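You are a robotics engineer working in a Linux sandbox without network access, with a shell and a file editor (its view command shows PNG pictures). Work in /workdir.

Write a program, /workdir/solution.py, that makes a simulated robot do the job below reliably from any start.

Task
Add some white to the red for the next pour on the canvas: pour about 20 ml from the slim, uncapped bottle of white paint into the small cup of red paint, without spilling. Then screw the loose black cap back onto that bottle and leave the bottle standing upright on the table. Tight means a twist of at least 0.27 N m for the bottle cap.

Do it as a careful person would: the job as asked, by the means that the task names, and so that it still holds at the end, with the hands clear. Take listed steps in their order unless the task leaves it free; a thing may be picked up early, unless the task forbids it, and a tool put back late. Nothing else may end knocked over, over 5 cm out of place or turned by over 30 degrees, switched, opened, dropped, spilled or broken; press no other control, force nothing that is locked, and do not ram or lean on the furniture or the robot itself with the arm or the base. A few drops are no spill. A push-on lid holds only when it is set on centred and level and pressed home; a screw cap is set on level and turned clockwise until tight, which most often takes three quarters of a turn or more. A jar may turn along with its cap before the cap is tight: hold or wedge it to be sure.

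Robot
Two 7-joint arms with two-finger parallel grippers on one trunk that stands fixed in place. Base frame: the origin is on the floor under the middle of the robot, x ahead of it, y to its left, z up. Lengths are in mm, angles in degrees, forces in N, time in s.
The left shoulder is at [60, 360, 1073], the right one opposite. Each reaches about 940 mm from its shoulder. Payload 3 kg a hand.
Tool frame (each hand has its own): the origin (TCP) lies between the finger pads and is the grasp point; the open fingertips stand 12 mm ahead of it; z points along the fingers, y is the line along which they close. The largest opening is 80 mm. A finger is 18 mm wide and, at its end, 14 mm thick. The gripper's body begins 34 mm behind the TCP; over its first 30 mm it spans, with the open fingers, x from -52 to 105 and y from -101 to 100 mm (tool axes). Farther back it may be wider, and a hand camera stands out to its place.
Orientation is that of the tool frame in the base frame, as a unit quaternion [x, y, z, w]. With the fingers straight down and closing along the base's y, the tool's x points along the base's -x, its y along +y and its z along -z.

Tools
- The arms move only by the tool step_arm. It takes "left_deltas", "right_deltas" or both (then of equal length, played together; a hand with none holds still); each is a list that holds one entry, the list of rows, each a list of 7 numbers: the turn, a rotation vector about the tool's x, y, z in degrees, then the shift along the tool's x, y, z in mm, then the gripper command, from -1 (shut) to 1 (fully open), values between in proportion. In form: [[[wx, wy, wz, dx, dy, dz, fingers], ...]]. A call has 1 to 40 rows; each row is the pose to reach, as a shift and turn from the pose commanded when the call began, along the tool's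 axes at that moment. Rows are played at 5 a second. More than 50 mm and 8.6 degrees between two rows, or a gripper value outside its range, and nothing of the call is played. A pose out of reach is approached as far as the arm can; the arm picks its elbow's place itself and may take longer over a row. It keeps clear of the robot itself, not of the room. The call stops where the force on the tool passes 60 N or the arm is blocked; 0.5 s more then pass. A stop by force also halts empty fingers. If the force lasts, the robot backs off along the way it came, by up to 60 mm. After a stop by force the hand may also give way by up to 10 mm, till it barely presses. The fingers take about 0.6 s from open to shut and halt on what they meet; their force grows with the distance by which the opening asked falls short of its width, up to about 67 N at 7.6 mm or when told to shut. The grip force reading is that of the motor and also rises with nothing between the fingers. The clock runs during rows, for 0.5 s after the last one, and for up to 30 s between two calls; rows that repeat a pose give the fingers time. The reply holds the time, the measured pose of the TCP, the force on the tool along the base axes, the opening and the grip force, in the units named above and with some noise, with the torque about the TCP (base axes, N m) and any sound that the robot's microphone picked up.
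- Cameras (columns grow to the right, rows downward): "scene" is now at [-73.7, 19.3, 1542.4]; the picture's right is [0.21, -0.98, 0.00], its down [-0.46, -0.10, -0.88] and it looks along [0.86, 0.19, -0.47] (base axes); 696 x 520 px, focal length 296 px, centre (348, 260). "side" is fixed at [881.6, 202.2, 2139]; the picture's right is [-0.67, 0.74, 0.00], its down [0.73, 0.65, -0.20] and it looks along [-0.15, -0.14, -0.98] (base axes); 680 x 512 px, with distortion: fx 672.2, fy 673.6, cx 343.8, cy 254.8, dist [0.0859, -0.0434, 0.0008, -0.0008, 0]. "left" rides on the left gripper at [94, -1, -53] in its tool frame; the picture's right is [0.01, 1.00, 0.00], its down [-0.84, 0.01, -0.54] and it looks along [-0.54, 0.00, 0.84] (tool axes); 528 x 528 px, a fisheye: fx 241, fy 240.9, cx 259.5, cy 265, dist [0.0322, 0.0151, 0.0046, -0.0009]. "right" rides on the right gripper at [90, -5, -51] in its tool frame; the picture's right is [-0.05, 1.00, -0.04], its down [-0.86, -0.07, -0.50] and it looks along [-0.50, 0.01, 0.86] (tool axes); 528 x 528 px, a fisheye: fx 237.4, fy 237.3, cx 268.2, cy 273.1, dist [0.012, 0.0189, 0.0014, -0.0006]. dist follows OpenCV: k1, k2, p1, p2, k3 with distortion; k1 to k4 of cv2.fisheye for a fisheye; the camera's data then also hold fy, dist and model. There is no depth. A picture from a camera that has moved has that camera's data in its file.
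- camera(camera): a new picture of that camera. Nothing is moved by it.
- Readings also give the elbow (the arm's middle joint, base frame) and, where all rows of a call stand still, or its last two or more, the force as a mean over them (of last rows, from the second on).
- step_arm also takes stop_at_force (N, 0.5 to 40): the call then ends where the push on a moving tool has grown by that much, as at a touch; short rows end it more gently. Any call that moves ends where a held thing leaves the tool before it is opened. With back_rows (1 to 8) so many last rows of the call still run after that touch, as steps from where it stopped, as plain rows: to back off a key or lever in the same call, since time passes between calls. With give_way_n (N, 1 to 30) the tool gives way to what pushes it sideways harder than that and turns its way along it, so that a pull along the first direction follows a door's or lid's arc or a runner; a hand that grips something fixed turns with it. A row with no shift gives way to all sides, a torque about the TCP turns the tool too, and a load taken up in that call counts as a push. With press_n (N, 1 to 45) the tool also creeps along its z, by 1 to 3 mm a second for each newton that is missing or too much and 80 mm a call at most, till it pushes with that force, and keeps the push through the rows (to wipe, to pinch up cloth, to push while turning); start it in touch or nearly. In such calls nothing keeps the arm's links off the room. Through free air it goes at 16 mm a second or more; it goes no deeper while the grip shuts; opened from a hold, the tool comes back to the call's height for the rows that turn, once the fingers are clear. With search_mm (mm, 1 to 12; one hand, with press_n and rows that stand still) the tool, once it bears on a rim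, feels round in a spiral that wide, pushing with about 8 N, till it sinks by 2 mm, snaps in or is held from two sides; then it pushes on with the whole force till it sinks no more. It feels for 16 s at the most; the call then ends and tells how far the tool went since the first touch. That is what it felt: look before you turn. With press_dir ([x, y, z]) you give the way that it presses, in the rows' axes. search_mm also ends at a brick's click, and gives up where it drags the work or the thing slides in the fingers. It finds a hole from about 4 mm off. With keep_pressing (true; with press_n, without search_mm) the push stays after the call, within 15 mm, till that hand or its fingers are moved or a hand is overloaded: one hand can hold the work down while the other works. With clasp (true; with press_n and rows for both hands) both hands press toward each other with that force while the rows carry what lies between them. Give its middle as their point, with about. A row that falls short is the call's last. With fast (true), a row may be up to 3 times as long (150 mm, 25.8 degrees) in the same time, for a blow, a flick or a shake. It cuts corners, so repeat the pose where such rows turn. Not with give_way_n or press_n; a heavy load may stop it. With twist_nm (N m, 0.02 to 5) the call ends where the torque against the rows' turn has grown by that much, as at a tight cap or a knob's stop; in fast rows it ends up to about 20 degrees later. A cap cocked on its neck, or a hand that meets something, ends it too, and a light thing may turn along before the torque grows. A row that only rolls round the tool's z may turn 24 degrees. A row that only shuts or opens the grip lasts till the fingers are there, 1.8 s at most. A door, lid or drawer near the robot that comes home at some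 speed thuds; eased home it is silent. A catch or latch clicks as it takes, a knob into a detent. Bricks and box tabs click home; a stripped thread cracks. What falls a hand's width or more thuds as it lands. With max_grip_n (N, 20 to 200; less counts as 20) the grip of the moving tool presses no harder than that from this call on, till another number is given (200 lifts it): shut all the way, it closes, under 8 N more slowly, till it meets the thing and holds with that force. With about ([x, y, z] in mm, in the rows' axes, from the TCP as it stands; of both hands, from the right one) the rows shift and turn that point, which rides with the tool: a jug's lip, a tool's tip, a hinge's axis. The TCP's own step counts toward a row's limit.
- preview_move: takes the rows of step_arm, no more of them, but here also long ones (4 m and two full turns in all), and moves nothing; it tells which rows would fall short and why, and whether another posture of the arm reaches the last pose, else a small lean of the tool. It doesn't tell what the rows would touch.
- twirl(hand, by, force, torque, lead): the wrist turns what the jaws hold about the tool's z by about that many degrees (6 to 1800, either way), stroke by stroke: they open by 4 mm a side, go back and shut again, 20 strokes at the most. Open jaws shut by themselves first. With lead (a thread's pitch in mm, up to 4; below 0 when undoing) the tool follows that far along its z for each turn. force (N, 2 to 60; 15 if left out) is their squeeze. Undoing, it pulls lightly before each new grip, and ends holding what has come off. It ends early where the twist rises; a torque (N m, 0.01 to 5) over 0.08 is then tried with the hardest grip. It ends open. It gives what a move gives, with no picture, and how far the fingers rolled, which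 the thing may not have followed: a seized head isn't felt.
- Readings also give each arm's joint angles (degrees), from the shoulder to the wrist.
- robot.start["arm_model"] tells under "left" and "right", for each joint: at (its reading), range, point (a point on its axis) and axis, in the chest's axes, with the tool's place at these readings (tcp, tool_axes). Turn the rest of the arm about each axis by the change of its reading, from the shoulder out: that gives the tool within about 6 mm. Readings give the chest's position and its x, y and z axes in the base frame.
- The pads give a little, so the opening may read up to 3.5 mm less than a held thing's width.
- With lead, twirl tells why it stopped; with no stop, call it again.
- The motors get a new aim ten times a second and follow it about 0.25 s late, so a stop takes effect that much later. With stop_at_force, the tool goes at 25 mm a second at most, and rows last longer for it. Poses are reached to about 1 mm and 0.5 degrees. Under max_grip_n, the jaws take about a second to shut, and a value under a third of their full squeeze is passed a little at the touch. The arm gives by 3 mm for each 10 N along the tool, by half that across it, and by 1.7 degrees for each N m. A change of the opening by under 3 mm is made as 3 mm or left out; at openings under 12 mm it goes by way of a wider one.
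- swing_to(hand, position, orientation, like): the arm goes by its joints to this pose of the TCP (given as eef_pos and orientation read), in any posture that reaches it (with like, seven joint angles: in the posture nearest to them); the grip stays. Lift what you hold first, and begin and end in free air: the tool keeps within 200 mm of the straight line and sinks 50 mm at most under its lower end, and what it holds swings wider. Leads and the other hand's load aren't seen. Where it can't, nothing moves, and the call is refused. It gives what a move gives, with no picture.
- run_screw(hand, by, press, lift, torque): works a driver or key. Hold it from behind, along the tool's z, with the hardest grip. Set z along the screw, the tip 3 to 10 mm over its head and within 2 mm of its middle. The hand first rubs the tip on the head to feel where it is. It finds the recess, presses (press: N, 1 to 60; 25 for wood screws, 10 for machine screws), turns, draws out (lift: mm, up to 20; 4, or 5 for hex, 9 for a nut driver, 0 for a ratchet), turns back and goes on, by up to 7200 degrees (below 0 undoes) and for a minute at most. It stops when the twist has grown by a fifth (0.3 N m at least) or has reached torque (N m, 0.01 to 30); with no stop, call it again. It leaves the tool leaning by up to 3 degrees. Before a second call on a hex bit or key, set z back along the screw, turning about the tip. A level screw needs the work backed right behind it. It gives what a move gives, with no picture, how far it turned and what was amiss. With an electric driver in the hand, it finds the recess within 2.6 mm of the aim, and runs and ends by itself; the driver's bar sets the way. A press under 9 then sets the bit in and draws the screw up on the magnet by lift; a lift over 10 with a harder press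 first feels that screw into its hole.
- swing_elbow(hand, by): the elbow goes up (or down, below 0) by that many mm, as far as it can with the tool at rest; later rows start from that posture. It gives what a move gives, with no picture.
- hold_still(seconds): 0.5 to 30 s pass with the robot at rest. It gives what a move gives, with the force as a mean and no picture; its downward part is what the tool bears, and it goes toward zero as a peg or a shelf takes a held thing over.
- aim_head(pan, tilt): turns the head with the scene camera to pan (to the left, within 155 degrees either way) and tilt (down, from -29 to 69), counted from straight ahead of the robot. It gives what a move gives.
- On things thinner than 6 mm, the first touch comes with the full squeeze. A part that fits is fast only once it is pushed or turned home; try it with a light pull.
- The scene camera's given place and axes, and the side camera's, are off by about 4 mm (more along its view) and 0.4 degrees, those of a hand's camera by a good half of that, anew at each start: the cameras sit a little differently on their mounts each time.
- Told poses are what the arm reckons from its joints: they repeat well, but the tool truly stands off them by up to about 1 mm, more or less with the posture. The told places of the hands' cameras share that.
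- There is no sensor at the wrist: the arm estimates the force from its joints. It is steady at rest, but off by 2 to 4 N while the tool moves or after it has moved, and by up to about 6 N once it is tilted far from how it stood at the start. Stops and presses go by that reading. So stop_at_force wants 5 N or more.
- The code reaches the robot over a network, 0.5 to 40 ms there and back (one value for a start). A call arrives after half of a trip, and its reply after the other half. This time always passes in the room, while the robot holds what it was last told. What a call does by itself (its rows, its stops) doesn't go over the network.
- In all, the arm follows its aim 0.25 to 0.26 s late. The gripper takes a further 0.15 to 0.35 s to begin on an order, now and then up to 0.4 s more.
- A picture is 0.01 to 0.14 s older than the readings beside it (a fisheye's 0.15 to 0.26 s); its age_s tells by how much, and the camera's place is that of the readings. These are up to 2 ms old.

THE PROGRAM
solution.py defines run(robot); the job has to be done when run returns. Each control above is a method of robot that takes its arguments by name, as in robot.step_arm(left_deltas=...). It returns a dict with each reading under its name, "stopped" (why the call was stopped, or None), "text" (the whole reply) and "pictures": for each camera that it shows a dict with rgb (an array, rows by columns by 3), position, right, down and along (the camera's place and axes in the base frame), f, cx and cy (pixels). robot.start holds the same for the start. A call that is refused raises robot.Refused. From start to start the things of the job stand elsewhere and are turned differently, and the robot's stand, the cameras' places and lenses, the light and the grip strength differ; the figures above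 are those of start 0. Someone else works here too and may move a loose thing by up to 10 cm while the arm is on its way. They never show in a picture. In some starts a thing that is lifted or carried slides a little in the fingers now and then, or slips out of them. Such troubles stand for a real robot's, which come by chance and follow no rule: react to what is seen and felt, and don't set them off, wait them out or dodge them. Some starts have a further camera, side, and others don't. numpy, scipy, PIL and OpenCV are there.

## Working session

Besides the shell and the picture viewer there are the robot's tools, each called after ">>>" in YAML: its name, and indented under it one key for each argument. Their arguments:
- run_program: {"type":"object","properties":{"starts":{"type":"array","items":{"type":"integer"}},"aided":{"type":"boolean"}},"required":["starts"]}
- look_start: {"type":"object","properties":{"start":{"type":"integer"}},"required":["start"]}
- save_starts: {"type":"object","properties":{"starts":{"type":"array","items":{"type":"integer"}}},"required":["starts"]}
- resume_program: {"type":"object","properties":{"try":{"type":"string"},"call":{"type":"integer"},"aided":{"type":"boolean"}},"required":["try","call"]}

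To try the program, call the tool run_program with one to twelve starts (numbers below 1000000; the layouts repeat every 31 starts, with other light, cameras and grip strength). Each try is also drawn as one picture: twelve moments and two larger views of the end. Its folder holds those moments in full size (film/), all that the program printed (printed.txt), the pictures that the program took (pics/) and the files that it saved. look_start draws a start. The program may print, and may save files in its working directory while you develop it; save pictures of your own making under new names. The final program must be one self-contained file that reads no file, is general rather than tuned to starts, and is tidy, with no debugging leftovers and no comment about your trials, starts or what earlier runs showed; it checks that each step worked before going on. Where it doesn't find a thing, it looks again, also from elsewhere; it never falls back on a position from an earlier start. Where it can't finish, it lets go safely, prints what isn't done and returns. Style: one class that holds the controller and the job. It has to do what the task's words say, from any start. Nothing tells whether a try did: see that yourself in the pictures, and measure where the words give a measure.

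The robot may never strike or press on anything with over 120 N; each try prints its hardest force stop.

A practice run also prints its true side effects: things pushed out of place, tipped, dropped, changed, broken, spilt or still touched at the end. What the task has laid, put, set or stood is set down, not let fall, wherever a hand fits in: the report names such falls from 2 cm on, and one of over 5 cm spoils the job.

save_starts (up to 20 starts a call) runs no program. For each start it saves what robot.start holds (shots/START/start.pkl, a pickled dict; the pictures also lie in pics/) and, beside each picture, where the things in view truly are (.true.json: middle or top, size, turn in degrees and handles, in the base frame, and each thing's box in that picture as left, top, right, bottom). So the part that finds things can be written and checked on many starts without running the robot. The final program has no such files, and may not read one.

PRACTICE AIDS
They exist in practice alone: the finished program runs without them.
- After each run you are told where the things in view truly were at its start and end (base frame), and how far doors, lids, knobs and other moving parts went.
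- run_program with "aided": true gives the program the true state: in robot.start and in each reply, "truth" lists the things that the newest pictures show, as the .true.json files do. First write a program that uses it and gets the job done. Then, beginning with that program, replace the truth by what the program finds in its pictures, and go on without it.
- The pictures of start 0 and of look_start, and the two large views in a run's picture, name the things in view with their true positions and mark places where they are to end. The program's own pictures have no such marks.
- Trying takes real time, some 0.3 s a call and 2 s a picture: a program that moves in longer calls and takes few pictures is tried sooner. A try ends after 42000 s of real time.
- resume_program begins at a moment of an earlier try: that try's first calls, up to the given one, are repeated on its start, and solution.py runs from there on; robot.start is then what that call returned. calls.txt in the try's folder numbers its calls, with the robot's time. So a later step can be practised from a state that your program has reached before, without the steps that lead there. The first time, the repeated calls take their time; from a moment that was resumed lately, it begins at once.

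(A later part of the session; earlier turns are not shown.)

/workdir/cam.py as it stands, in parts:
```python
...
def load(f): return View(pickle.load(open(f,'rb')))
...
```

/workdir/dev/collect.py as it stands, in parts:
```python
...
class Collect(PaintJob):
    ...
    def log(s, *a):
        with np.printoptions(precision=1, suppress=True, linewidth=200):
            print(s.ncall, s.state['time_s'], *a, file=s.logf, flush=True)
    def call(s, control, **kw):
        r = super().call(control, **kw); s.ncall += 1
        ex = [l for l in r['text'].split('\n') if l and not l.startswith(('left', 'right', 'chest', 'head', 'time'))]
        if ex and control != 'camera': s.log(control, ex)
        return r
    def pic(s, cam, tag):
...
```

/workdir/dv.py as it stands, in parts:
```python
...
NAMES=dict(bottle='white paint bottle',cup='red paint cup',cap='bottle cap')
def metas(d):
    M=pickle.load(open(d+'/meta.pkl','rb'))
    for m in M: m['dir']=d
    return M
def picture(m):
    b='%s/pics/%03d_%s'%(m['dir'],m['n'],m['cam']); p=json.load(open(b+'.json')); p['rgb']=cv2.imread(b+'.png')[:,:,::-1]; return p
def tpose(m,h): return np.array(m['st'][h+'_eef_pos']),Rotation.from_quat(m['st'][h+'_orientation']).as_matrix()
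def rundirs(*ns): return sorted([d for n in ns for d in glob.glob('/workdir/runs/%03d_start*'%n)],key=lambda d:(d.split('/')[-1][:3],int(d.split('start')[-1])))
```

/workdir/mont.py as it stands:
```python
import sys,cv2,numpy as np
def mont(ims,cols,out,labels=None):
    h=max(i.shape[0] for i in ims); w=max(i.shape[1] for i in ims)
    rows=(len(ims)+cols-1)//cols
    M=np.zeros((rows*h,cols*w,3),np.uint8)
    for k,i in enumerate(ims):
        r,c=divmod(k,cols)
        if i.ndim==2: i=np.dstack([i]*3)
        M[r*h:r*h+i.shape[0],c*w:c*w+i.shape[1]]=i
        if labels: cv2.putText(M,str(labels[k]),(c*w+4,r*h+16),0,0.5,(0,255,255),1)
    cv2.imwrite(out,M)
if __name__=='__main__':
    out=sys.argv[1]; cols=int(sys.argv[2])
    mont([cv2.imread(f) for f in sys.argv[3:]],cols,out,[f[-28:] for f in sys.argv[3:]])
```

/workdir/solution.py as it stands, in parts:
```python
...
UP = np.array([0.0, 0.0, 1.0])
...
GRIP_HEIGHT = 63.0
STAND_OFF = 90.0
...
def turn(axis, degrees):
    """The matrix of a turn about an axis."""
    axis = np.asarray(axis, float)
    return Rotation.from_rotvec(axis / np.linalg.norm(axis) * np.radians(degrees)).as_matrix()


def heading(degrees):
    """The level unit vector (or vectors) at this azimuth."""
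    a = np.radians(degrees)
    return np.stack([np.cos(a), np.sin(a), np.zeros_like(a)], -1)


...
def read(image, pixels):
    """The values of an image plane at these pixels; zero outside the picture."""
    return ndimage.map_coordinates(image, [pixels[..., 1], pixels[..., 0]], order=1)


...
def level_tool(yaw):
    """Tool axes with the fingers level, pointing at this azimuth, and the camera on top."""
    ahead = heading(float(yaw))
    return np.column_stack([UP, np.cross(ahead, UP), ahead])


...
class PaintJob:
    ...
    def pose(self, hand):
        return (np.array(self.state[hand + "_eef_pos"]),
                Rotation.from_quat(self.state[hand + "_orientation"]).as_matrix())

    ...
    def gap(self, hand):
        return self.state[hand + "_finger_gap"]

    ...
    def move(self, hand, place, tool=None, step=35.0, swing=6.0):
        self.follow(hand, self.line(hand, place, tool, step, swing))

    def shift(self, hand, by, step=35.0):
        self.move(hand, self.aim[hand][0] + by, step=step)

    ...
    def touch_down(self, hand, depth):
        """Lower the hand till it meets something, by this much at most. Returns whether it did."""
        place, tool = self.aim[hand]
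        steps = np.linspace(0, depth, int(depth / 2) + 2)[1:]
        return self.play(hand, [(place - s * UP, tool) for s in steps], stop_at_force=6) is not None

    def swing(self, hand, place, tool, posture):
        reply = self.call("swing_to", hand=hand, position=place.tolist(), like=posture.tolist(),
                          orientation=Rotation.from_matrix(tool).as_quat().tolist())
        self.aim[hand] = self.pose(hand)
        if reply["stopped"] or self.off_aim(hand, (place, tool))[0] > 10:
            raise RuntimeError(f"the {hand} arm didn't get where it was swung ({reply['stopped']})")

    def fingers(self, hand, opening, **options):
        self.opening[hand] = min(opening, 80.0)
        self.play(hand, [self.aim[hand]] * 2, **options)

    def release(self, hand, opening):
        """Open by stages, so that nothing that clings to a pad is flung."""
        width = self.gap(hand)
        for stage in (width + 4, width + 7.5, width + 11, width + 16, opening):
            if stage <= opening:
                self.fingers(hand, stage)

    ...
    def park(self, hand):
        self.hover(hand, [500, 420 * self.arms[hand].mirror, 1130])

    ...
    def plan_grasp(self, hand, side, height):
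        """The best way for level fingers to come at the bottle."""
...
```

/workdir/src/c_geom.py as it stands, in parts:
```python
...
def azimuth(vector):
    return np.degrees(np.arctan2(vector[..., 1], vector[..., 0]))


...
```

View /workdir/v/a.png

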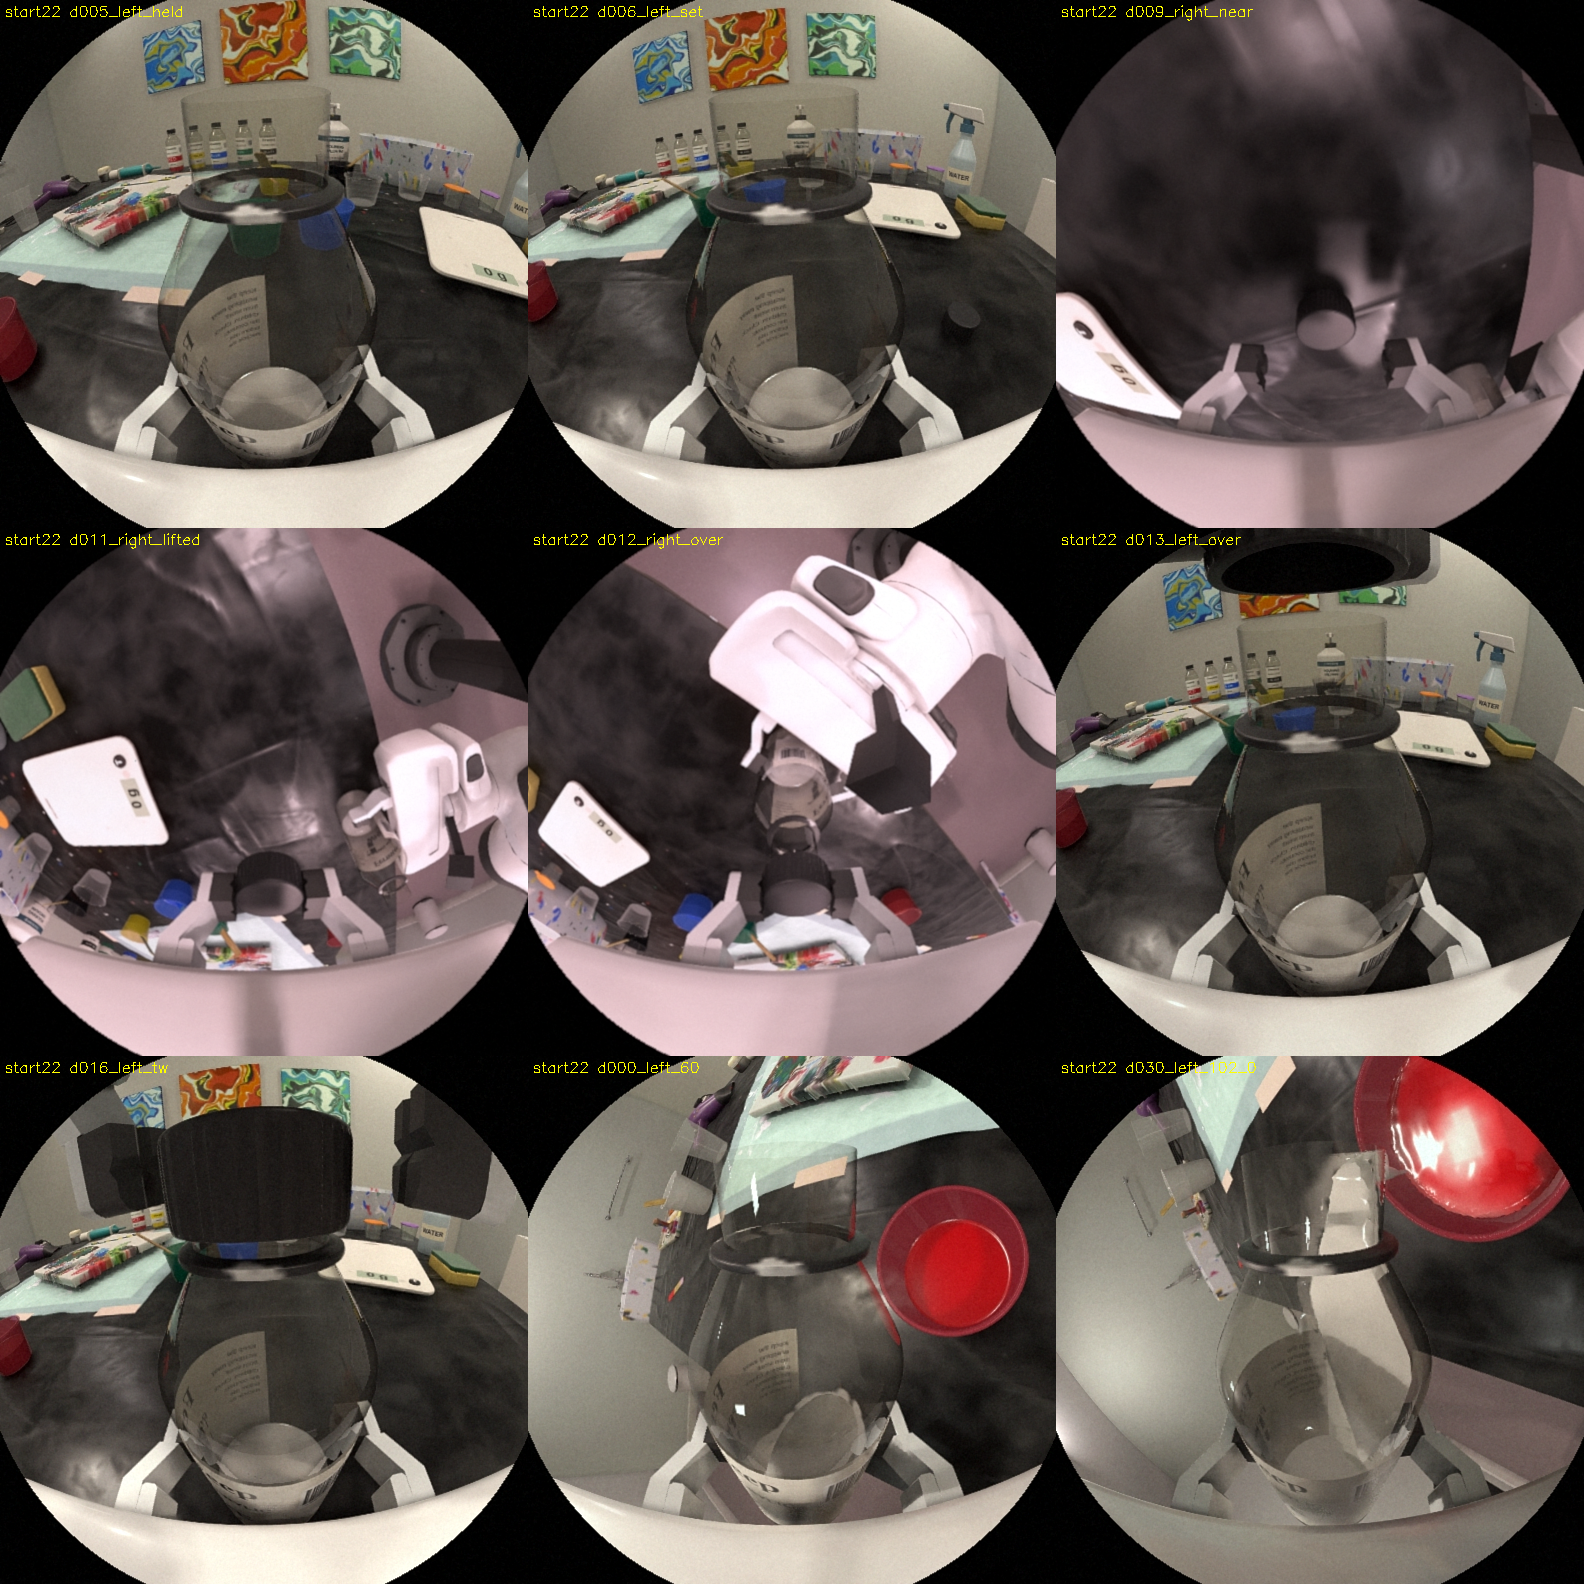

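```bash
cd /workdir && ls runs/012_start26/pics | grep png | tr '\n' ' '; ls runs/012_start26/pics | grep -c png; python3 - <<'EOF'
from dv import *
for d in rundirs(11,12):
    M=metas(d); g={}
    for m in M:
        if m['cam']=='left': g.setdefault(m['tag'],m)
    if 'tw' not in g: continue
    y=lambda t,k:g[t]['truth'][NAMES[k]]['yaw']
    rel=lambda t:(y(t,'bottle')-azimuth(tpose(g[t],'left')[1][:,2]))%360
    p,R=tpose(g['end'],'left')
    print(d[-7:],'F %.0f'%g['held']['st']['left_finger_force'],'gap',[g[t]['st']['left_finger_gap'] for t in('held','lifted','set','tw')],'relyaw',[int(rel(t)) for t in('at','held','set','touch','tw','open','end')],'capturn',(y('touch','cap')-y('tw','cap'))%360,'moved',R.T@(np.array(g['end']['truth'][NAMES['bottle']]['centre'])-g['tw']['truth'][NAMES['bottle']]['centre']))
EOF
```

```text
000_left.png 000_right.png 000_scene.png 000_side.png 004_scene.png 005_left.png 006_right.png 008_right.png 010_left.png 014_right.png 016_scene.png 018_left.png 021_left.png 023_left.png 025_left.png 028_left.png 030_left.png 032_left.png 035_left.png 036_scene.png 039_left.png 042_left.png 044_left.png 046_left.png 049_left.png 051_right.png 054_right.png 056_right.png 058_right.png 061_right.png 063_right.png 067_right.png 069_right.png 070_left.png 072_left.png 073_right.png 076_left.png 077_right.png 080_left.png 084_left.png 086_left.png 088_left.png 091_left.png 093_left.png 095_left.png 45
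_start2 F 32 gap [51.2, 51.2, 51.2, 51.2] relyaw [74, 75, 74, 74, 74, 74, 74] capturn 269.0 moved [0. 0. 0.]
_start6 F 38 gap [50.4, 50.4, 50.4, 50.4] relyaw [343, 344, 344, 345, 344, 344, 345] capturn 267.0 moved [ 0.    0.98 -0.21]
_start7 F 40 gap [50.7, 50.7, 50.6, 50.6] relyaw [80, 80, 79, 79, 77, 78, 78] capturn 271.0 moved [ 0.   -0.83  1.15]
_start8 F 35 gap [51.3, 51.1, 51.1, 51.1] relyaw [136, 136, 136, 136, 136, 137, 137] capturn 26.0 moved [-0.02 -2.96  0.5 ]
start10 F 56 gap [51.1, 51.1, 50.6, 50.6] relyaw [262, 262, 258, 258, 258, 258, 258] capturn 54.0 moved [0. 0. 0.]
start11 F 57 gap [51.1, 51.1, 51.1, 51.1] relyaw [121, 121, 124, 123, 124, 115, 115] capturn 31.0 moved [-0.   12.79  4.07]
start12 F 33 gap [52.2, 52.2, 52.2, 52.2] relyaw [57, 57, 56, 56, 56, 59, 276] capturn 18.0 moved [-850.01   18.1   163.11]
start13 F 56 gap [50.9, 50.9, 50.5, 50.5] relyaw [160, 160, 161, 161, 161, 159, 159] capturn 268.0 moved [0.   1.13 0.85]
start14 F 49 gap [51.1, 51.1, 50.5, 50.5] relyaw [51, 51, 45, 45, 45, 45, 45] capturn 30.0 moved [0. 0. 0.]
start15 F 38 gap [51.6, 51.6, 51.0, 50.9] relyaw [67, 67, 74, 74, 74, 74, 74] capturn 268.0 moved [0. 0. 0.]
start16 F 65 gap [50.1, 50.1, 50.1, 50.1] relyaw [306, 306, 307, 307, 307, 307, 307] capturn 28.0 moved [0. 0. 0.]
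start17 F 32 gap [51.3, 51.3, 51.0, 51.0] relyaw [278, 278, 282, 282, 283, 282, 282] capturn 28.0 moved [-0.   -1.18 -0.78]
start18 F 57 gap [51.2, 51.2, 50.8, 50.8] relyaw [25, 25, 21, 21, 20, 20, 20] capturn 270.0 moved [-0.    0.98 -0.18]
start19 F 46 gap [51.5, 51.5, 51.5, 51.5] relyaw [327, 327, 326, 326, 326, 326, 326] capturn 268.0 moved [0.   0.15 0.99]
start21 F 63 gap [50.9, 50.9, 50.9, 50.9] relyaw [59, 59, 59, 59, 59, 59, 59] capturn 42.0 moved [0. 0. 0.]
start23 F 46 gap [50.4, 50.4, 50.4, 50.4] relyaw [343, 343, 344, 344, 344, 344, 344] capturn 266.0 moved [-0.    0.2   0.98]
start24 F 43 gap [51.1, 51.1, 50.6, 50.6] relyaw [141, 141, 138, 138, 138, 141, 141] capturn 30.0 moved [ 0.   -1.81  1.32]
start25 F 34 gap [51.8, 51.6, 51.6, 52.8] relyaw [147, 147, 148, 148, 148, 148, 148] capturn 27.0 moved [0. 0. 0.]
start26 F 68 gap [52.5, 52.2, 52.2, 52.2] relyaw [100, 100, 99, 99, 99, 88, 87] capturn 268.0 moved [ -0.   -12.83 -95.14]
start27 F 33 gap [51.7, 51.7, 51.7, 51.7] relyaw [32, 32, 32, 32, 32, 32, 32] capturn 269.0 moved [0. 0. 0.]
```

```bash
cd /workdir && tail -24 runs/012_start26/calls.txt | tr '\n' ';'; echo; grep -n twirl runs/011_start11/calls.txt runs/008_start22/calls.txt; python3 - <<'EOF'
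s=open('dv.py').read()
s=s.replace("""    for m in M: m['dir']=d
""","""    fs=sorted(f[:-4] for f in glob.glob(d+'/pics/*.png') if '/000_' not in f)
    for m,f in zip(M,fs):
        assert f.endswith(m['cam']),(f,m['cam']); m['file']=f
    for m in M: m['dir']=d; m['run']=d.split('/')[-1].replace('_start','/')
""").replace("b='%s/pics/%03d_%s'%(m['dir'],m['n'],m['cam']);","b=m['file'];")
open('dv.py','w').write(s)
EOF
cat > dev/x1.py <<'EOF'

def run(robot):
    s = Collect(robot); h, r = 'left', 'right'
    s.opening[h] = 0
    s.fingers(r, 0, max_grip_n=25); s.pic(h, 'both')
    w = s.gap(h)
    for g in (w + 4, w + 8, 80):
        s.fingers(h, g); s.pic(h, 'open'); s.log(s.state['left_force'], s.state['right_force'], s.T['white paint bottle']['yaw'])
    s.shift(h, -45 * s.aim[h][1][:, 2], step=10); s.pic(h, 'back')
    s.release(r, 56); s.pic(h, 'ropen')
    s.shift(r, 50 * UP, step=10); s.pic(h, 'end')
    print(open('log.txt').read())
EOF
cat src/*.py dev/collect.py dev/x1.py > solution.py
```

```text
60 64.4 s camera;61 64.5 s camera;62 66.8 s step_arm;63 66.8 s camera;64 66.9 s camera;65 95.3 s twirl;66 95.3 s camera;67 95.3 s camera;68 96.5 s step_arm;69 98.0 s step_arm;70 98.0 s camera;71 101.1 s step_arm;72 102.5 s step_arm;73 102.5 s camera;74 103.9 s step_arm;75 104.0 s camera;76 105.4 s step_arm;77 105.4 s camera;78 106.8 s step_arm;79 106.8 s camera;80 108.1 s step_arm;81 108.2 s camera;82 110.1 s step_arm;83 110.1 s camera;
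runs/011_start11/calls.txt:66:66 103.7 s twirl
runs/008_start22/calls.txt:38:38 67.8 s twirl
```

>>> resume_program:
  try: "012_start26"
  call: 65
  aided: true

```text
start 26: the program crashed; ended at 104 s after 9 calls; force stops 0; side effects: bottle white is still touched; bottle white/cap is still touched; picture: runs/013_start26/film.png
truly, at the start (base frame, mm): white paint bottle middle [781.0, -7.0, 883.0], turned 107.0 degrees; red paint cup middle [789.0, 237.0, 833.0], turned -116.0 degrees; bottle cap middle [817.0, -281.0, 815.0], turned -72.0 degrees
truly, at the end (base frame, mm): white paint bottle middle [709.0, -7.0, 885.0], turned 113.0 degrees; red paint cup middle [789.0, 237.0, 833.0], turned -116.0 degrees; bottle cap middle [717.0, -8.0, 956.0], turned 3.0 degrees; green paint cup middle [984.0, -31.0, 833.0], turned -124.0 degrees; green-tipped stir stick middle [989.0, -8.0, 854.0], turned 78.0 degrees; scale tare button middle [960.0, -272.0, 826.0], slid to -0.0 (shut 0.0, open 2.0); scale middle [1057.0, -241.0, 816.0], turned -105.0 degrees; blue-tipped stir stick middle [1124.0, -95.0, 852.0], turned -150.0 degrees; blue paint cup middle [1142.0, -84.0, 833.0], turned -46.0 degrees
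truly, parts that move: scale tare button slides from 0 (shut) to 2 (open) mm: -0 at the start, -0 to -0 on the way, -0 at the end; spray bottle trigger turns from 0 (shut) to 20 (open) degrees: -0 at the start, -0 to -0 on the way, -0 at the end; orange pot lid turns from 0 (shut) to 130 (open) degrees: -0 at the start, -0 to -0 on the way, -0 at the end
Traceback (most recent call last):
  File "solution.py", line 595, in run
    s.shift(h, -45 * s.aim[h][1][:, 2], step=10); s.pic(h, 'back')
    ~~~~~~~^^^^^^^^^^^^^^^^^^^^^^^^^^^^^^^^^^^^^
  File "solution.py", line 324, in shift
    self.move(hand, self.aim[hand][0] + by, step=step)
    ~~~~~~~~~^^^^^^^^^^^^^^^^^^^^^^^^^^^^^^^^^^^^^^^^^
  File "solution.py", line 321, in move
    self.follow(hand, self.line(hand, place, tool, step, swing))
    ~~~~~~~~~~~^^^^^^^^^^^^^^^^^^^^^^^^^^^^^^^^^^^^^^^^^^^^^^^^^
  File "solution.py", line 318, in follow
    raise RuntimeError(f"the {hand} hand didn't get where it was sent ({stopped or 'out of reach'})")
RuntimeError: the left hand didn't get where it was sent (out of reach)
```

```bash
cd /workdir && cat runs/013_start26/log.txt | cut -c1-200; python3 - <<'EOF'
from dv import *
M=metas('runs/012_start26'); ms=[m for m in M if m['tag'] in('capped','open','end')]
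M2=metas('runs/013_start26')
mont([cv2.resize(picture(m)['rgb'][200:,80:450,::-1],None,fx=1.4,fy=1.4) for m in [ms[0],ms[1],ms[-2],ms[-1],M2[1],M2[-1]]],3,'v/a.png')
EOF
```

```text
2 97.6 left both [735.4 -19.3 870.4] 52.2 [('bottle', [735.0, -20.0, 883.0], 0), ('cup', [789.0, 237.0, 833.0], 0), ('cap', [735.0, -20.0, 955.0], 0)]
4 99.0 left open [735.6 -19.8 870.5] 56.0 [('bottle', [734.0, -19.0, 883.0], 0), ('cup', [789.0, 237.0, 833.0], 0), ('cap', [735.0, -19.0, 955.0], 0)]
4 99.0 [2.3, -1.6, -0.9] [-1.0, 2.0, 1.1] 107.0
6 100.3 left open [735.5 -20.6 870.4] 59.8 [('bottle', [734.0, -17.0, 883.0], 0), ('cup', [789.0, 237.0, 833.0], 0), ('cap', [734.0, -18.0, 955.0], 0)]
6 100.3 [2.4, -3.8, -1.7] [-1.6, 3.4, 1.3] 107.0
8 102.1 left open [734.8 -24.7 870.5] 79.0 [('bottle', [732.0, -12.0, 884.0], 2), ('cup', [789.0, 237.0, 833.0], 0), ('cap', [733.0, -14.0, 956.0], 1)]
8 102.1 [3.6, -9.7, -1.6] [-2.9, 10.4, 0.5] 107.0
```

View /workdir/v/a.png

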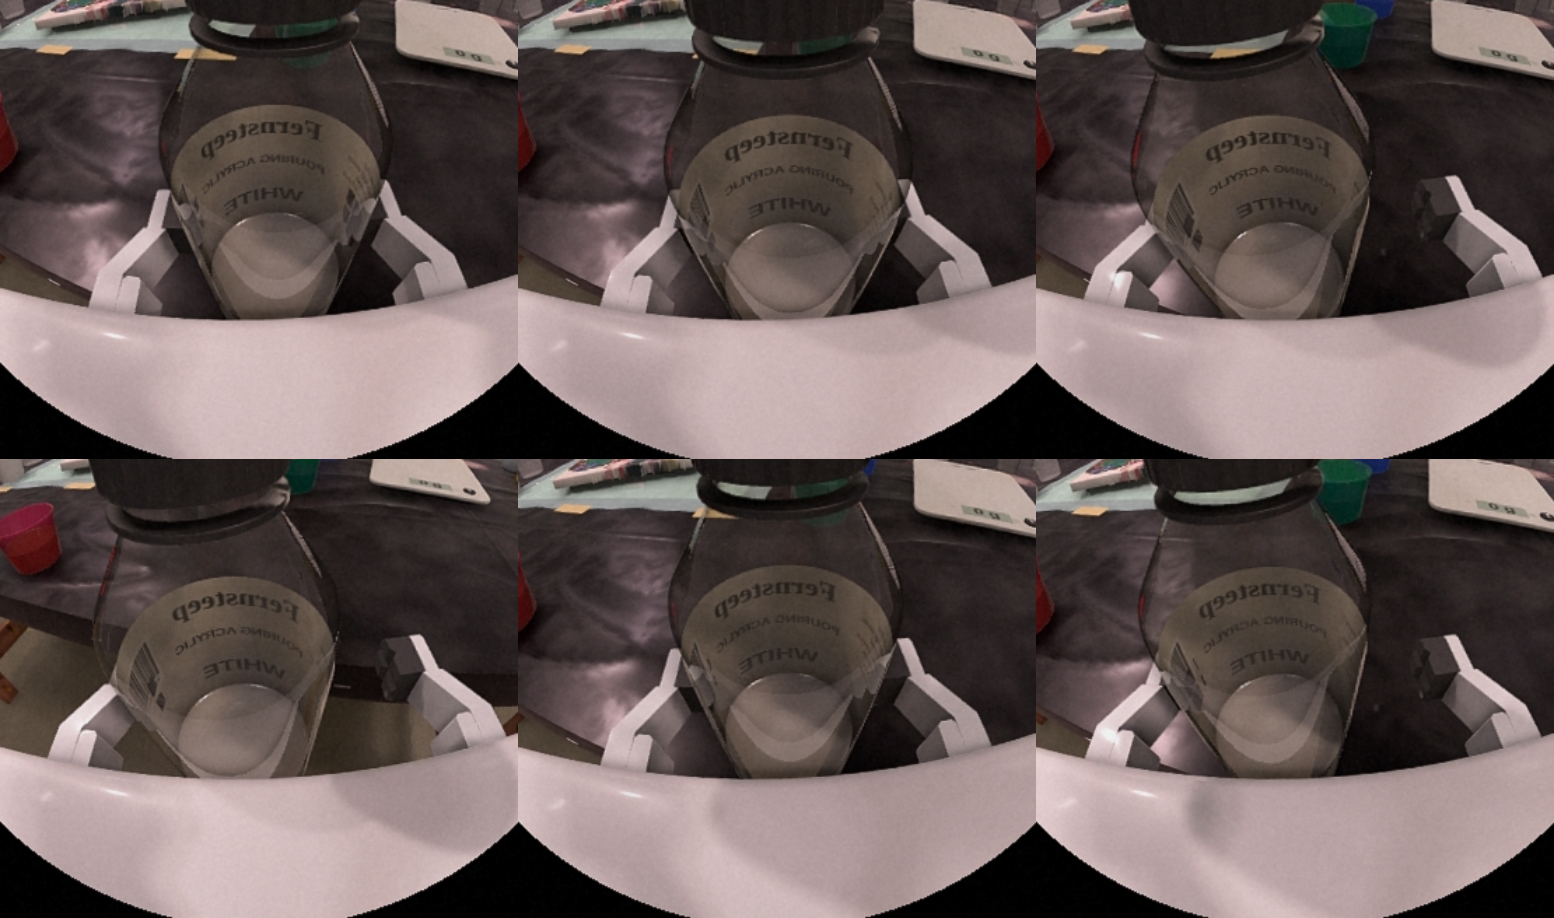

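```bash
cd /workdir && cat > dev/x2.py <<'EOF'

def run(robot):
    s = Collect(robot); h = 'left'; res = []
    s.call('aim_head', pan=4, tilt=40); s.park('right'); s.park('left'); s.pic('scene', 's')
    p = s.plan_grasp(h, 1, GRIP_HEIGHT); R = level_tool(p.yaw)
    pre = lambda back: s.bottle + GRIP_HEIGHT * UP - back * R[:, 2]
    s.swing(h, pre(STAND_OFF) + 150 * UP, R, p.posture); s.move(h, pre(STAND_OFF), R); s.pic(h, 'pre'); s.move(h, pre(0), R, step=20)
    s.fingers(h, 0, max_grip_n=20); s.shift(h, 80 * UP); R = level_tool(10)
    spot = np.array([760, 0, s.table])
    s.move(h, spot + (GRIP_HEIGHT + 80) * UP, R); s.move(h, spot + (GRIP_HEIGHT + 8) * UP, R); s.touch_down(h, 12); s.release(h, 80); s.pic(h, 'o')
    rng = np.random.default_rng(int(s.cup[0]))
    opts = OPTS
    for k in range(N):
        pitch, dz, force = opts[k % len(opts)]
        yaw = 10 + rng.uniform(-15, 15); R = level_tool(yaw) @ turn([0, 1, 0], -pitch); b0 = s.bottle; y0 = s.T['white paint bottle']['yaw']
        s.move(h, s.bottle + (GRIP_HEIGHT + 3) * UP + dz * heading(yaw), R)
        s.fingers(h, 0, max_grip_n=force); g = s.gap(h); f = s.state['left_finger_force']
        s.fingers(h, 72); s.pic(h, 'o'); d = R.T @ (s.bottle - b0)
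        res.append((pitch, dz, force, f, g, (y0 - yaw) % 360, d[1], d[2], s.T['white paint bottle']['yaw'] - y0, s.T['white paint bottle']['tilt'], s.ncall))
        pickle.dump(res, open('res.pkl', 'wb'))
        if s.T['white paint bottle']['tilt'] > 20: break
        if abs(d[1]) > 7:
            # try to get it loose by closing and opening again
            for j in range(3):
                s.fingers(h, 0, max_grip_n=20); s.fingers(h, 72); s.pic(h, 'o'); e = R.T @ (s.bottle - s.pose(h)[0])
                s.log('CURE', j, e)
                if abs(e[1]) < 7: break
            else:
                print('stuck at', s.ncall); return
OPTS = [(0, 0, 200), (0, 0, 20), (15, 0, 200), (15, 0, 20)]; N = 32
EOF
cat src/*.py dev/collect.py dev/x2.py > solution.py
```

```text
(no output)
```

>>> run_program:
  starts: [26,4,6,10,13,16,17,20,22,25,8,14]
  aided: true

```text
start 26: the program ran to its end; ended at 164 s after 128 calls; force stops 0; side effects: bottle white is still touched; picture: runs/014_start26/film.png
truly, at the start (base frame, mm): white paint bottle middle [781.0, -7.0, 883.0], turned 107.0 degrees; red paint cup middle [789.0, 237.0, 833.0], turned -116.0 degrees; bottle cap middle [817.0, -281.0, 815.0], turned -72.0 degrees
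truly, at the end (base frame, mm): white paint bottle middle [768.0, -5.0, 883.0], turned 91.0 degrees; red paint cup middle [789.0, 237.0, 833.0], turned -116.0 degrees; green-tipped stir stick middle [989.0, -8.0, 854.0], turned 78.0 degrees; green paint cup middle [984.0, -31.0, 833.0], turned -124.0 degrees; bottle cap middle [817.0, -281.0, 815.0], turned -72.0 degrees; scale tare button middle [960.0, -272.0, 826.0], slid to -0.0 (shut 0.0, open 2.0); blue-tipped stir stick middle [1124.0, -95.0, 852.0], turned -150.0 degrees; scale middle [1057.0, -241.0, 816.0], turned -105.0 degrees; blue paint cup middle [1142.0, -84.0, 833.0], turned -46.0 degrees
truly, parts that move: scale tare button slides from 0 (shut) to 2 (open) mm: -0 at the start, -0 to -0 on the way, -0 at the end
stuck at 128

start 4: the program ran to its end; ended at 194 s after 153 calls; force stops 0; side effects: the hand isn't clear of bottle white; picture: runs/014_start4/film.png
truly, at the start (base frame, mm): white paint bottle middle [759.0, 28.0, 880.0], turned 160.0 degrees; red paint cup middle [885.0, 422.0, 830.0], turned -152.0 degrees
truly, at the end (base frame, mm): white paint bottle middle [759.0, -6.0, 880.0], turned 154.0 degrees; red paint cup middle [885.0, 422.0, 830.0], turned -152.0 degrees; bottle cap middle [868.0, -77.0, 811.0], turned -57.0 degrees; scale tare button middle [1002.0, 29.0, 822.0], slid to -0.0 (shut 0.0, open 2.0); scale middle [1102.0, 9.0, 812.0], turned -134.0 degrees; green paint cup middle [1006.0, 240.0, 830.0], turned -133.0 degrees; green-tipped stir stick middle [1015.0, 263.0, 851.0], turned 69.0 degrees; sponge middle [1114.0, -204.0, 820.0]; blue-tipped stir stick middle [1168.0, 158.0, 849.0], turned 145.0 degrees
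truly, parts that move: scale tare button slides from 0 (shut) to 2 (open) mm: -0 at the start, -0 to -0 on the way, -0 at the end

start 6: the program ran to its end; ended at 180 s after 150 calls; force stops 0; side effects: the hand isn't clear of bottle white; picture: runs/014_start6/film.png
truly, at the start (base frame, mm): white paint bottle middle [757.0, 182.0, 883.0], turned 3.0 degrees; red paint cup middle [781.0, 342.0, 833.0], turned -62.0 degrees
truly, at the end (base frame, mm): white paint bottle middle [758.0, 11.0, 883.0], turned -9.0 degrees; red paint cup middle [781.0, 342.0, 833.0], turned -62.0 degrees; bottle cap middle [789.0, -117.0, 815.0], turned -138.0 degrees; green-tipped stir stick middle [936.0, 95.0, 855.0], turned 123.0 degrees; green paint cup middle [949.0, 75.0, 833.0], turned -79.0 degrees; scale middle [1017.0, -65.0, 816.0], turned -55.0 degrees; scale tare button middle [978.0, -159.0, 826.0], slid to -0.0 (shut 0.0, open 2.0); blue-tipped stir stick middle [1038.0, 149.0, 852.0], turned -165.0 degrees; blue paint cup middle [1058.0, 155.0, 833.0], turned -60.0 degrees; sponge middle [949.0, -298.0, 823.0]
truly, parts that move: scale tare button slides from 0 (shut) to 2 (open) mm: -0 at the start, -0 to -0 on the way, -0 at the end

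start 10: the program crashed; ended at 17 s after 10 calls; force stops 0; side effects: bottle white is still touched; picture: runs/014_start10/film.png
truly, at the start (base frame, mm): white paint bottle middle [669.0, -193.0, 868.0], turned -106.0 degrees; red paint cup middle [818.0, 386.0, 818.0], turned -105.0 degrees; bottle cap middle [769.0, -160.0, 800.0], turned -33.0 degrees
truly, at the end (base frame, mm): white paint bottle middle [674.0, -194.0, 868.0], turned -124.0 degrees; red paint cup middle [818.0, 386.0, 818.0], turned -105.0 degrees; bottle cap middle [769.0, -160.0, 800.0], turned -33.0 degrees; scale tare button middle [935.0, -199.0, 811.0], slid to -0.0 (shut 0.0, open 2.0); sponge middle [945.0, -343.0, 808.0]; scale middle [1019.0, -142.0, 801.0], turned -88.0 degrees; green paint cup middle [912.0, 125.0, 818.0], turned -95.0 degrees; green-tipped stir stick middle [905.0, 148.0, 840.0], turned 107.0 degrees
truly, parts that move: scale tare button slides from 0 (shut) to 2 (open) mm: -0 at the start, -0 to -0 on the way, -0 at the end
Traceback (most recent call last):
  File "solution.py", line 594, in run
    s.fingers(h, 0, max_grip_n=20); s.shift(h, 80 * UP); R = level_tool(10)
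                                    ~~~~~~~^^^^^^^^^^^^
  File "solution.py", line 324, in shift
    self.move(hand, self.aim[hand][0] + by, step=step)
    ~~~~~~~~~^^^^^^^^^^^^^^^^^^^^^^^^^^^^^^^^^^^^^^^^^
  File "solution.py", line 321, in move
    self.follow(hand, self.line(hand, place, tool, step, swing))
    ~~~~~~~~~~~^^^^^^^^^^^^^^^^^^^^^^^^^^^^^^^^^^^^^^^^^^^^^^^^^
  File "solution.py", line 318, in follow
    raise RuntimeError(f"the {hand} hand didn't get where it was sent ({stopped or 'out of reach'})")
RuntimeError: the left hand didn't get where it was sent (stopped in row 5 (left hand): the held thing left the tool; the commanded pose is now the measured one)

start 13: the program crashed; ended at 17 s after 10 calls; force stops 0; side effects: bottle white is still touched; picture: runs/014_start13/film.png
truly, at the start (base frame, mm): white paint bottle middle [711.0, -131.0, 882.0], turned 157.0 degrees; red paint cup middle [744.0, 317.0, 832.0], turned 140.0 degrees; bottle cap middle [770.0, -233.0, 813.0], turned -151.0 degrees
truly, at the end (base frame, mm): white paint bottle middle [710.0, -131.0, 882.0], turned 163.0 degrees; red paint cup middle [744.0, 317.0, 832.0], turned 140.0 degrees; bottle cap middle [770.0, -233.0, 813.0], turned -151.0 degrees; scale tare button middle [916.0, -296.0, 824.0], slid to -0.0 (shut 0.0, open 2.0); green-tipped stir stick middle [997.0, -46.0, 853.0], turned 140.0 degrees; green paint cup middle [1015.0, -61.0, 832.0], turned -62.0 degrees; scale middle [1007.0, -249.0, 814.0], turned -95.0 degrees; blue-tipped stir stick middle [1082.0, 40.0, 851.0], turned 112.0 degrees; blue paint cup middle [1090.0, 21.0, 832.0], turned -144.0 degrees; sponge middle [996.0, -423.0, 822.0]
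truly, parts that move: scale tare button slides from 0 (shut) to 2 (open) mm: -0 at the start, -0 to -0 on the way, -0 at the end
Traceback (most recent call last):
  File "solution.py", line 594, in run
    s.fingers(h, 0, max_grip_n=20); s.shift(h, 80 * UP); R = level_tool(10)
                                    ~~~~~~~^^^^^^^^^^^^
  File "solution.py", line 324, in shift
    self.move(hand, self.aim[hand][0] + by, step=step)
    ~~~~~~~~~^^^^^^^^^^^^^^^^^^^^^^^^^^^^^^^^^^^^^^^^^
  File "solution.py", line 321, in move
    self.follow(hand, self.line(hand, place, tool, step, swing))
    ~~~~~~~~~~~^^^^^^^^^^^^^^^^^^^^^^^^^^^^^^^^^^^^^^^^^^^^^^^^^
  File "solution.py", line 318, in follow
    raise RuntimeError(f"the {hand} hand didn't get where it was sent ({stopped or 'out of reach'})")
RuntimeError: the left hand didn't get where it was sent (stopped in row 5 (left hand): the held thing left the tool; the commanded pose is now the measured one)

start 16: the program ran to its end; ended at 190 s after 147 calls; force stops 0; side effects: the hand isn't clear of bottle white; picture: runs/014_start16/film.png
truly, at the start (base frame, mm): white paint bottle middle [755.0, -153.0, 868.0], turned -56.0 degrees; red paint cup middle [837.0, 156.0, 818.0], turned -58.0 degrees; green-tipped stir stick middle [919.0, 23.0, 839.0], turned 122.0 degrees; bottle cap middle [768.0, -226.0, 799.0], turned -77.0 degrees; green paint cup middle [931.0, 3.0, 818.0], turned -80.0 degrees
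truly, at the end (base frame, mm): white paint bottle middle [759.0, 2.0, 868.0], turned -43.0 degrees; red paint cup middle [837.0, 156.0, 818.0], turned -58.0 degrees; green-tipped stir stick middle [919.0, 23.0, 839.0], turned 122.0 degrees; green paint cup middle [931.0, 3.0, 818.0], turned -80.0 degrees; bottle cap middle [768.0, -226.0, 799.0], turned -77.0 degrees; scale tare button middle [891.0, -216.0, 810.0], slid to -0.0 (shut 0.0, open 2.0); scale middle [992.0, -207.0, 800.0], turned -118.0 degrees; blue-tipped stir stick middle [1101.0, -41.0, 837.0], turned 115.0 degrees; blue paint cup middle [1110.0, -60.0, 818.0], turned -141.0 degrees; yellow-tipped stir stick middle [1172.0, 47.0, 840.0], turned 95.0 degrees; yellow paint cup middle [1174.0, 23.0, 818.0], turned -133.0 degrees
truly, parts that move: scale tare button slides from 0 (shut) to 2 (open) mm: -0 at the start, -0 to -0 on the way, -0 at the end

start 17: the program ran to its end; ended at 41 s after 32 calls; force stops 0; side effects: bottle white is still touched; picture: runs/014_start17/film.png
truly, at the start (base frame, mm): white paint bottle middle [859.0, 78.0, 872.0], turned -67.0 degrees; red paint cup middle [726.0, 388.0, 822.0], turned 140.0 degrees; bottle cap middle [787.0, -158.0, 804.0], turned -126.0 degrees
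truly, at the end (base frame, mm): white paint bottle middle [745.0, 22.0, 873.0], turned -84.0 degrees; red paint cup middle [726.0, 388.0, 822.0], turned 140.0 degrees; scale tare button middle [881.0, -89.0, 815.0], slid to -0.0 (shut 0.0, open 2.0); bottle cap middle [787.0, -158.0, 804.0], turned -126.0 degrees; green paint cup middle [934.0, 134.0, 822.0], turned -121.0 degrees; green-tipped stir stick middle [938.0, 157.0, 844.0], turned 81.0 degrees; scale middle [983.0, -87.0, 805.0], turned -121.0 degrees; blue-tipped stir stick middle [1039.0, 110.0, 841.0], turned -147.0 degrees; blue paint cup middle [1057.0, 122.0, 822.0], turned -43.0 degrees; sponge middle [955.0, -327.0, 812.0]; yellow-tipped stir stick middle [1153.0, 163.0, 845.0], turned 130.0 degrees; yellow paint cup middle [1169.0, 144.0, 822.0], turned -98.0 degrees; clear mixing cup middle [1192.0, -2.0, 822.0], turned -103.0 degrees
truly, parts that move: scale tare button slides from 0 (shut) to 2 (open) mm: -0 at the start, -0 to -0 on the way, -0 at the end
stuck at 32

start 20: the program ran to its end; ended at 180 s after 150 calls; force stops 0; side effects: the hand isn't clear of bottle white; picture: runs/014_start20/film.png
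truly, at the start (base frame, mm): white paint bottle middle [848.0, 112.0, 879.0], turned 119.0 degrees; red paint cup middle [832.0, 350.0, 829.0], turned -48.0 degrees; bottle cap middle [856.0, -118.0, 810.0], turned -26.0 degrees
truly, at the end (base frame, mm): white paint bottle middle [760.0, -2.0, 879.0], turned 116.0 degrees; red paint cup middle [832.0, 350.0, 829.0], turned -48.0 degrees; bottle cap middle [856.0, -118.0, 810.0], turned -26.0 degrees; green paint cup middle [1026.0, 93.0, 829.0], turned -102.0 degrees; green-tipped stir stick middle [1021.0, 116.0, 850.0], turned 100.0 degrees; scale tare button middle [1023.0, -158.0, 821.0], slid to -0.0 (shut 0.0, open 2.0); scale middle [1108.0, -102.0, 811.0], turned -89.0 degrees; blue-tipped stir stick middle [1179.0, 126.0, 848.0], turned 113.0 degrees; blue paint cup middle [1188.0, 106.0, 829.0], turned -143.0 degrees
truly, parts that move: scale tare button slides from 0 (shut) to 2 (open) mm: -0 at the start, -0 to -0 on the way, -0 at the end

start 22: the program ran to its end; ended at 68 s after 52 calls; force stops 0; side effects: bottle white is still touched; picture: runs/014_start22/film.png
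truly, at the start (base frame, mm): white paint bottle middle [799.0, 94.0, 874.0], turned -133.0 degrees; red paint cup middle [776.0, 346.0, 824.0], turned 155.0 degrees; bottle cap middle [780.0, -131.0, 805.0], turned -71.0 degrees
truly, at the end (base frame, mm): white paint bottle middle [759.0, -3.0, 874.0], turned -138.0 degrees; red paint cup middle [776.0, 346.0, 824.0], turned 155.0 degrees; bottle cap middle [780.0, -131.0, 805.0], turned -71.0 degrees; scale tare button middle [945.0, -186.0, 817.0], slid to -0.0 (shut 0.0, open 2.0); blue-tipped stir stick middle [1027.0, 93.0, 843.0], turned 117.0 degrees; blue paint cup middle [1037.0, 74.0, 824.0], turned -139.0 degrees; green-tipped stir stick middle [995.0, 174.0, 845.0], turned 124.0 degrees; green paint cup middle [1008.0, 155.0, 824.0], turned -78.0 degrees; scale middle [1043.0, -157.0, 806.0], turned -106.0 degrees; sponge middle [1030.0, -317.0, 814.0]
truly, parts that move: scale tare button slides from 0 (shut) to 2 (open) mm: -0 at the start, -0 to -0 on the way, -0 at the end
stuck at 52

start 25: the program ran to its end; ended at 183 s after 147 calls; force stops 0; side effects: the hand isn't clear of bottle white; picture: runs/014_start25/film.png
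truly, at the start (base frame, mm): white paint bottle middle [875.0, 30.0, 883.0], turned 160.0 degrees; red paint cup middle [726.0, 195.0, 833.0], turned -147.0 degrees; bottle cap middle [833.0, -131.0, 815.0], turned -108.0 degrees
truly, at the end (base frame, mm): white paint bottle middle [760.0, 0.0, 883.0], turned 158.0 degrees; red paint cup middle [726.0, 195.0, 833.0], turned -147.0 degrees; bottle cap middle [833.0, -131.0, 815.0], turned -108.0 degrees; scale tare button middle [960.0, -144.0, 826.0], slid to -0.0 (shut 0.0, open 2.0); green-tipped stir stick middle [978.0, 152.0, 855.0], turned 137.0 degrees; green paint cup middle [995.0, 135.0, 833.0], turned -65.0 degrees; scale middle [1055.0, -106.0, 816.0], turned -101.0 degrees; blue-tipped stir stick middle [1132.0, 120.0, 852.0], turned -144.0 degrees; sponge middle [1003.0, -310.0, 823.0]; blue paint cup middle [1150.0, 132.0, 833.0], turned -40.0 degrees
truly, parts that move: scale tare button slides from 0 (shut) to 2 (open) mm: -0 at the start, -0 to -0 on the way, -0 at the end; orange pot lid turns from 0 (shut) to 130 (open) degrees: -0 at the start, -0 to -0 on the way, -0 at the end

start 8: the program ran to its end; ended at 101 s after 80 calls; force stops 0; side effects: bottle white is still touched; picture: runs/014_start8/film.png
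truly, at the start (base frame, mm): white paint bottle middle [818.0, -37.0, 885.0], turned 143.0 degrees; red paint cup middle [742.0, 174.0, 835.0], turned 57.0 degrees; bottle cap middle [811.0, -190.0, 817.0], turned -116.0 degrees
truly, at the end (base frame, mm): white paint bottle middle [759.0, 17.0, 885.0], turned 147.0 degrees; red paint cup middle [742.0, 174.0, 835.0], turned 57.0 degrees; bottle cap middle [811.0, -190.0, 817.0], turned -116.0 degrees; green paint cup middle [984.0, 82.0, 835.0], turned -113.0 degrees; green-tipped stir stick middle [985.0, 105.0, 857.0], turned 89.0 degrees; blue-tipped stir stick middle [1088.0, 65.0, 854.0], turned 164.0 degrees; blue paint cup middle [1108.0, 60.0, 835.0], turned -92.0 degrees; scale middle [1093.0, -145.0, 818.0], turned -53.0 degrees; scale tare button middle [1058.0, -241.0, 828.0], slid to -0.0 (shut 0.0, open 2.0); sponge middle [1019.0, -350.0, 825.0]
truly, parts that move: scale tare button slides from 0 (shut) to 2 (open) mm: -0 at the start, -0 to -0 on the way, -0 at the end
stuck at 80

start 14: the program ran to its end; ended at 49 s after 36 calls; force stops 0; side effects: bottle white is still touched; picture: runs/014_start14/film.png
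truly, at the start (base frame, mm): white paint bottle middle [801.0, 96.0, 870.0], turned 90.0 degrees; red paint cup middle [749.0, 210.0, 820.0], turned -146.0 degrees; bottle cap middle [826.0, -101.0, 802.0], turned -135.0 degrees
truly, at the end (base frame, mm): white paint bottle middle [762.0, -9.0, 870.0], turned 59.0 degrees; red paint cup middle [749.0, 210.0, 820.0], turned -146.0 degrees; bottle cap middle [826.0, -101.0, 802.0], turned -135.0 degrees; scale tare button middle [963.0, -125.0, 813.0], slid to -0.0 (shut 0.0, open 2.0); green paint cup middle [982.0, 217.0, 820.0], turned -132.0 degrees; scale middle [1064.0, -111.0, 803.0], turned -115.0 degrees; green-tipped stir stick middle [990.0, 239.0, 842.0], turned 69.0 degrees; blue-tipped stir stick middle [1093.0, 117.0, 839.0], turned -141.0 degrees; sponge middle [1002.0, -269.0, 810.0]; blue paint cup middle [1110.0, 130.0, 820.0], turned -37.0 degrees; clear mixing cup middle [1182.0, 20.0, 820.0], turned -27.0 degrees
truly, parts that move: scale tare button slides from 0 (shut) to 2 (open) mm: -0 at the start, -0 to -0 on the way, -0 at the end
stuck at 36
```

```bash
cd /workdir; cat > t.py <<'EOF'
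from dv import *
import sys
A=[]
for d in rundirs(*map(int,sys.argv[1:])):
    if os.path.exists(d+'/res.pkl'):
        r=np.array(pickle.load(open(d+'/res.pkl','rb'))); A.append(np.c_[r,np.full(len(r),int(d.split('start')[-1]))])
A=np.vstack(A)
for o in np.unique(A[:,:3],axis=0):
    a=A[(A[:,:3]==o).all(1)]; print(o,len(a),'>2.5',(abs(a[:,6])>2.5).sum(),'>7',(abs(a[:,6])>7).sum(),'gap',a[:,4].min(),a[:,4].mean(),a[:,4].max(),'F',a[:,3].mean())
print(A[abs(A[:,6])>2.5])
for n in (8,10,12,14,16,18,20,24,32):
    a=A[(A[:,2]==20)&(A[:,0]==0)]; print(n,abs(((a[:,4]-a[:,4].mean())*np.exp(1j*np.radians(a[:,5]+a[:,8])*n)).mean()).round(3),end='; ')
EOF
python3 t.py 14; grep -v "^ " runs/014_start10/log.txt | cut -c1-200
```

```text
[ 0.  0. 20.] 52 >2.5 5 >7 5 gap 51.0 52.08461538461539 53.1 F 18.007692307692306
[  0.   0. 200.] 54 >2.5 6 >7 6 gap 49.5 50.82962962962962 52.9 F 47.81666666666667
[15.  0. 20.] 49 >2.5 0 >7 0 gap 51.0 52.22448979591837 53.0 F 17.806122448979593
[ 15.   0. 200.] 49 >2.5 0 >7 0 gap 49.6 50.90204081632653 52.5 F 48.006122448979575
[[  0.     0.   200.    60.5   49.5  138.05  -9.46   0.75   2.     0.    23.     4.  ]
 [  0.     0.    20.    17.4   51.5  138.59 -10.25  -1.01  -2.     0.    78.     4.  ]
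 [  0.     0.    20.    18.6   51.4  347.09  -9.88   1.85   4.     0.   123.     6.  ]
 [  0.     0.   200.    33.7   52.2  150.13  -9.9   -1.72  -3.     0.    71.     8.  ]
 [  0.     0.    20.    16.5   53.    61.     9.     2.    -3.     0.    27.    14.  ]
 [  0.     0.   200.    32.7   52.9  272.99  -9.4   -4.2   -1.     0.    23.    17.  ]
 [  0.     0.   200.    35.7   52.    92.41  -9.76   2.41   5.     0.    87.    20.  ]
 [  0.     0.    20.    18.9   52.6  209.02   8.45   1.27  -1.     0.    43.    22.  ]
 [  0.     0.   200.    68.    50.6   91.8  -10.12   1.22   1.     0.    55.    26.  ]
 [  0.     0.   200.    67.3   49.6  101.21   9.07   5.54 -12.     0.    90.    26.  ]
 [  0.     0.    20.    12.1   53.1   89.26   9.11   1.41  -3.     0.   119.    26.  ]]
8 0.034; 10 0.131; 12 0.288; 14 0.149; 16 0.108; 18 0.1; 20 0.04; 24 0.074; 32 0.069; 4 4.8 scene s   [('bottle', [669.0, -193.0, 868.0], 0), ('cup', [818.0, 386.0, 818.0], 0)]
7 10.4 left pre [ 580.9 -180.   854.9] 80.0 [('bottle', [669.0, -193.0, 868.0], 0), ('cup', [818.0, 386.0, 818.0], 0), ('cap', [769.0, -160.0, 800.0], 0)]
10 16.9 step_arm ['stopped in row 5 (left hand): the held thing left the tool; the commanded pose is now the measured one']
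```

```bash
cd /workdir && ls runs/014_start10/film; cat runs/014_start10/calls.txt; python3 - <<'EOF'
import cv2,glob
from mont import mont
fs=sorted(glob.glob('runs/014_start10/film/*'))[8:12]+sorted(glob.glob('runs/014_start13/film/*'))[8:12]
ims=[cv2.imread(f) for f in fs]; print(ims[0].shape)
mont([cv2.resize(i[160:360,300:560],None,fx=1.5,fy=1.5) for i in ims],4,'v/a.png',[f[-20:] for f in fs])
EOF
```

```text
00_0s.png
01_0s.png
02_5s.png
03_5s.png
04_5s.png
05_10s.png
06_10s.png
07_15s.png
08_15s.png
09_15s.png
10_17s.png
11_17s.png
1 1.1 s aim_head
2 2.6 s step_arm
3 4.8 s step_arm
4 4.8 s camera
5 8.5 s swing_to
6 10.4 s step_arm
7 10.4 s camera
8 12.3 s step_arm
9 15.4 s step_arm
10 16.9 s step_arm
(400, 640, 3)
```

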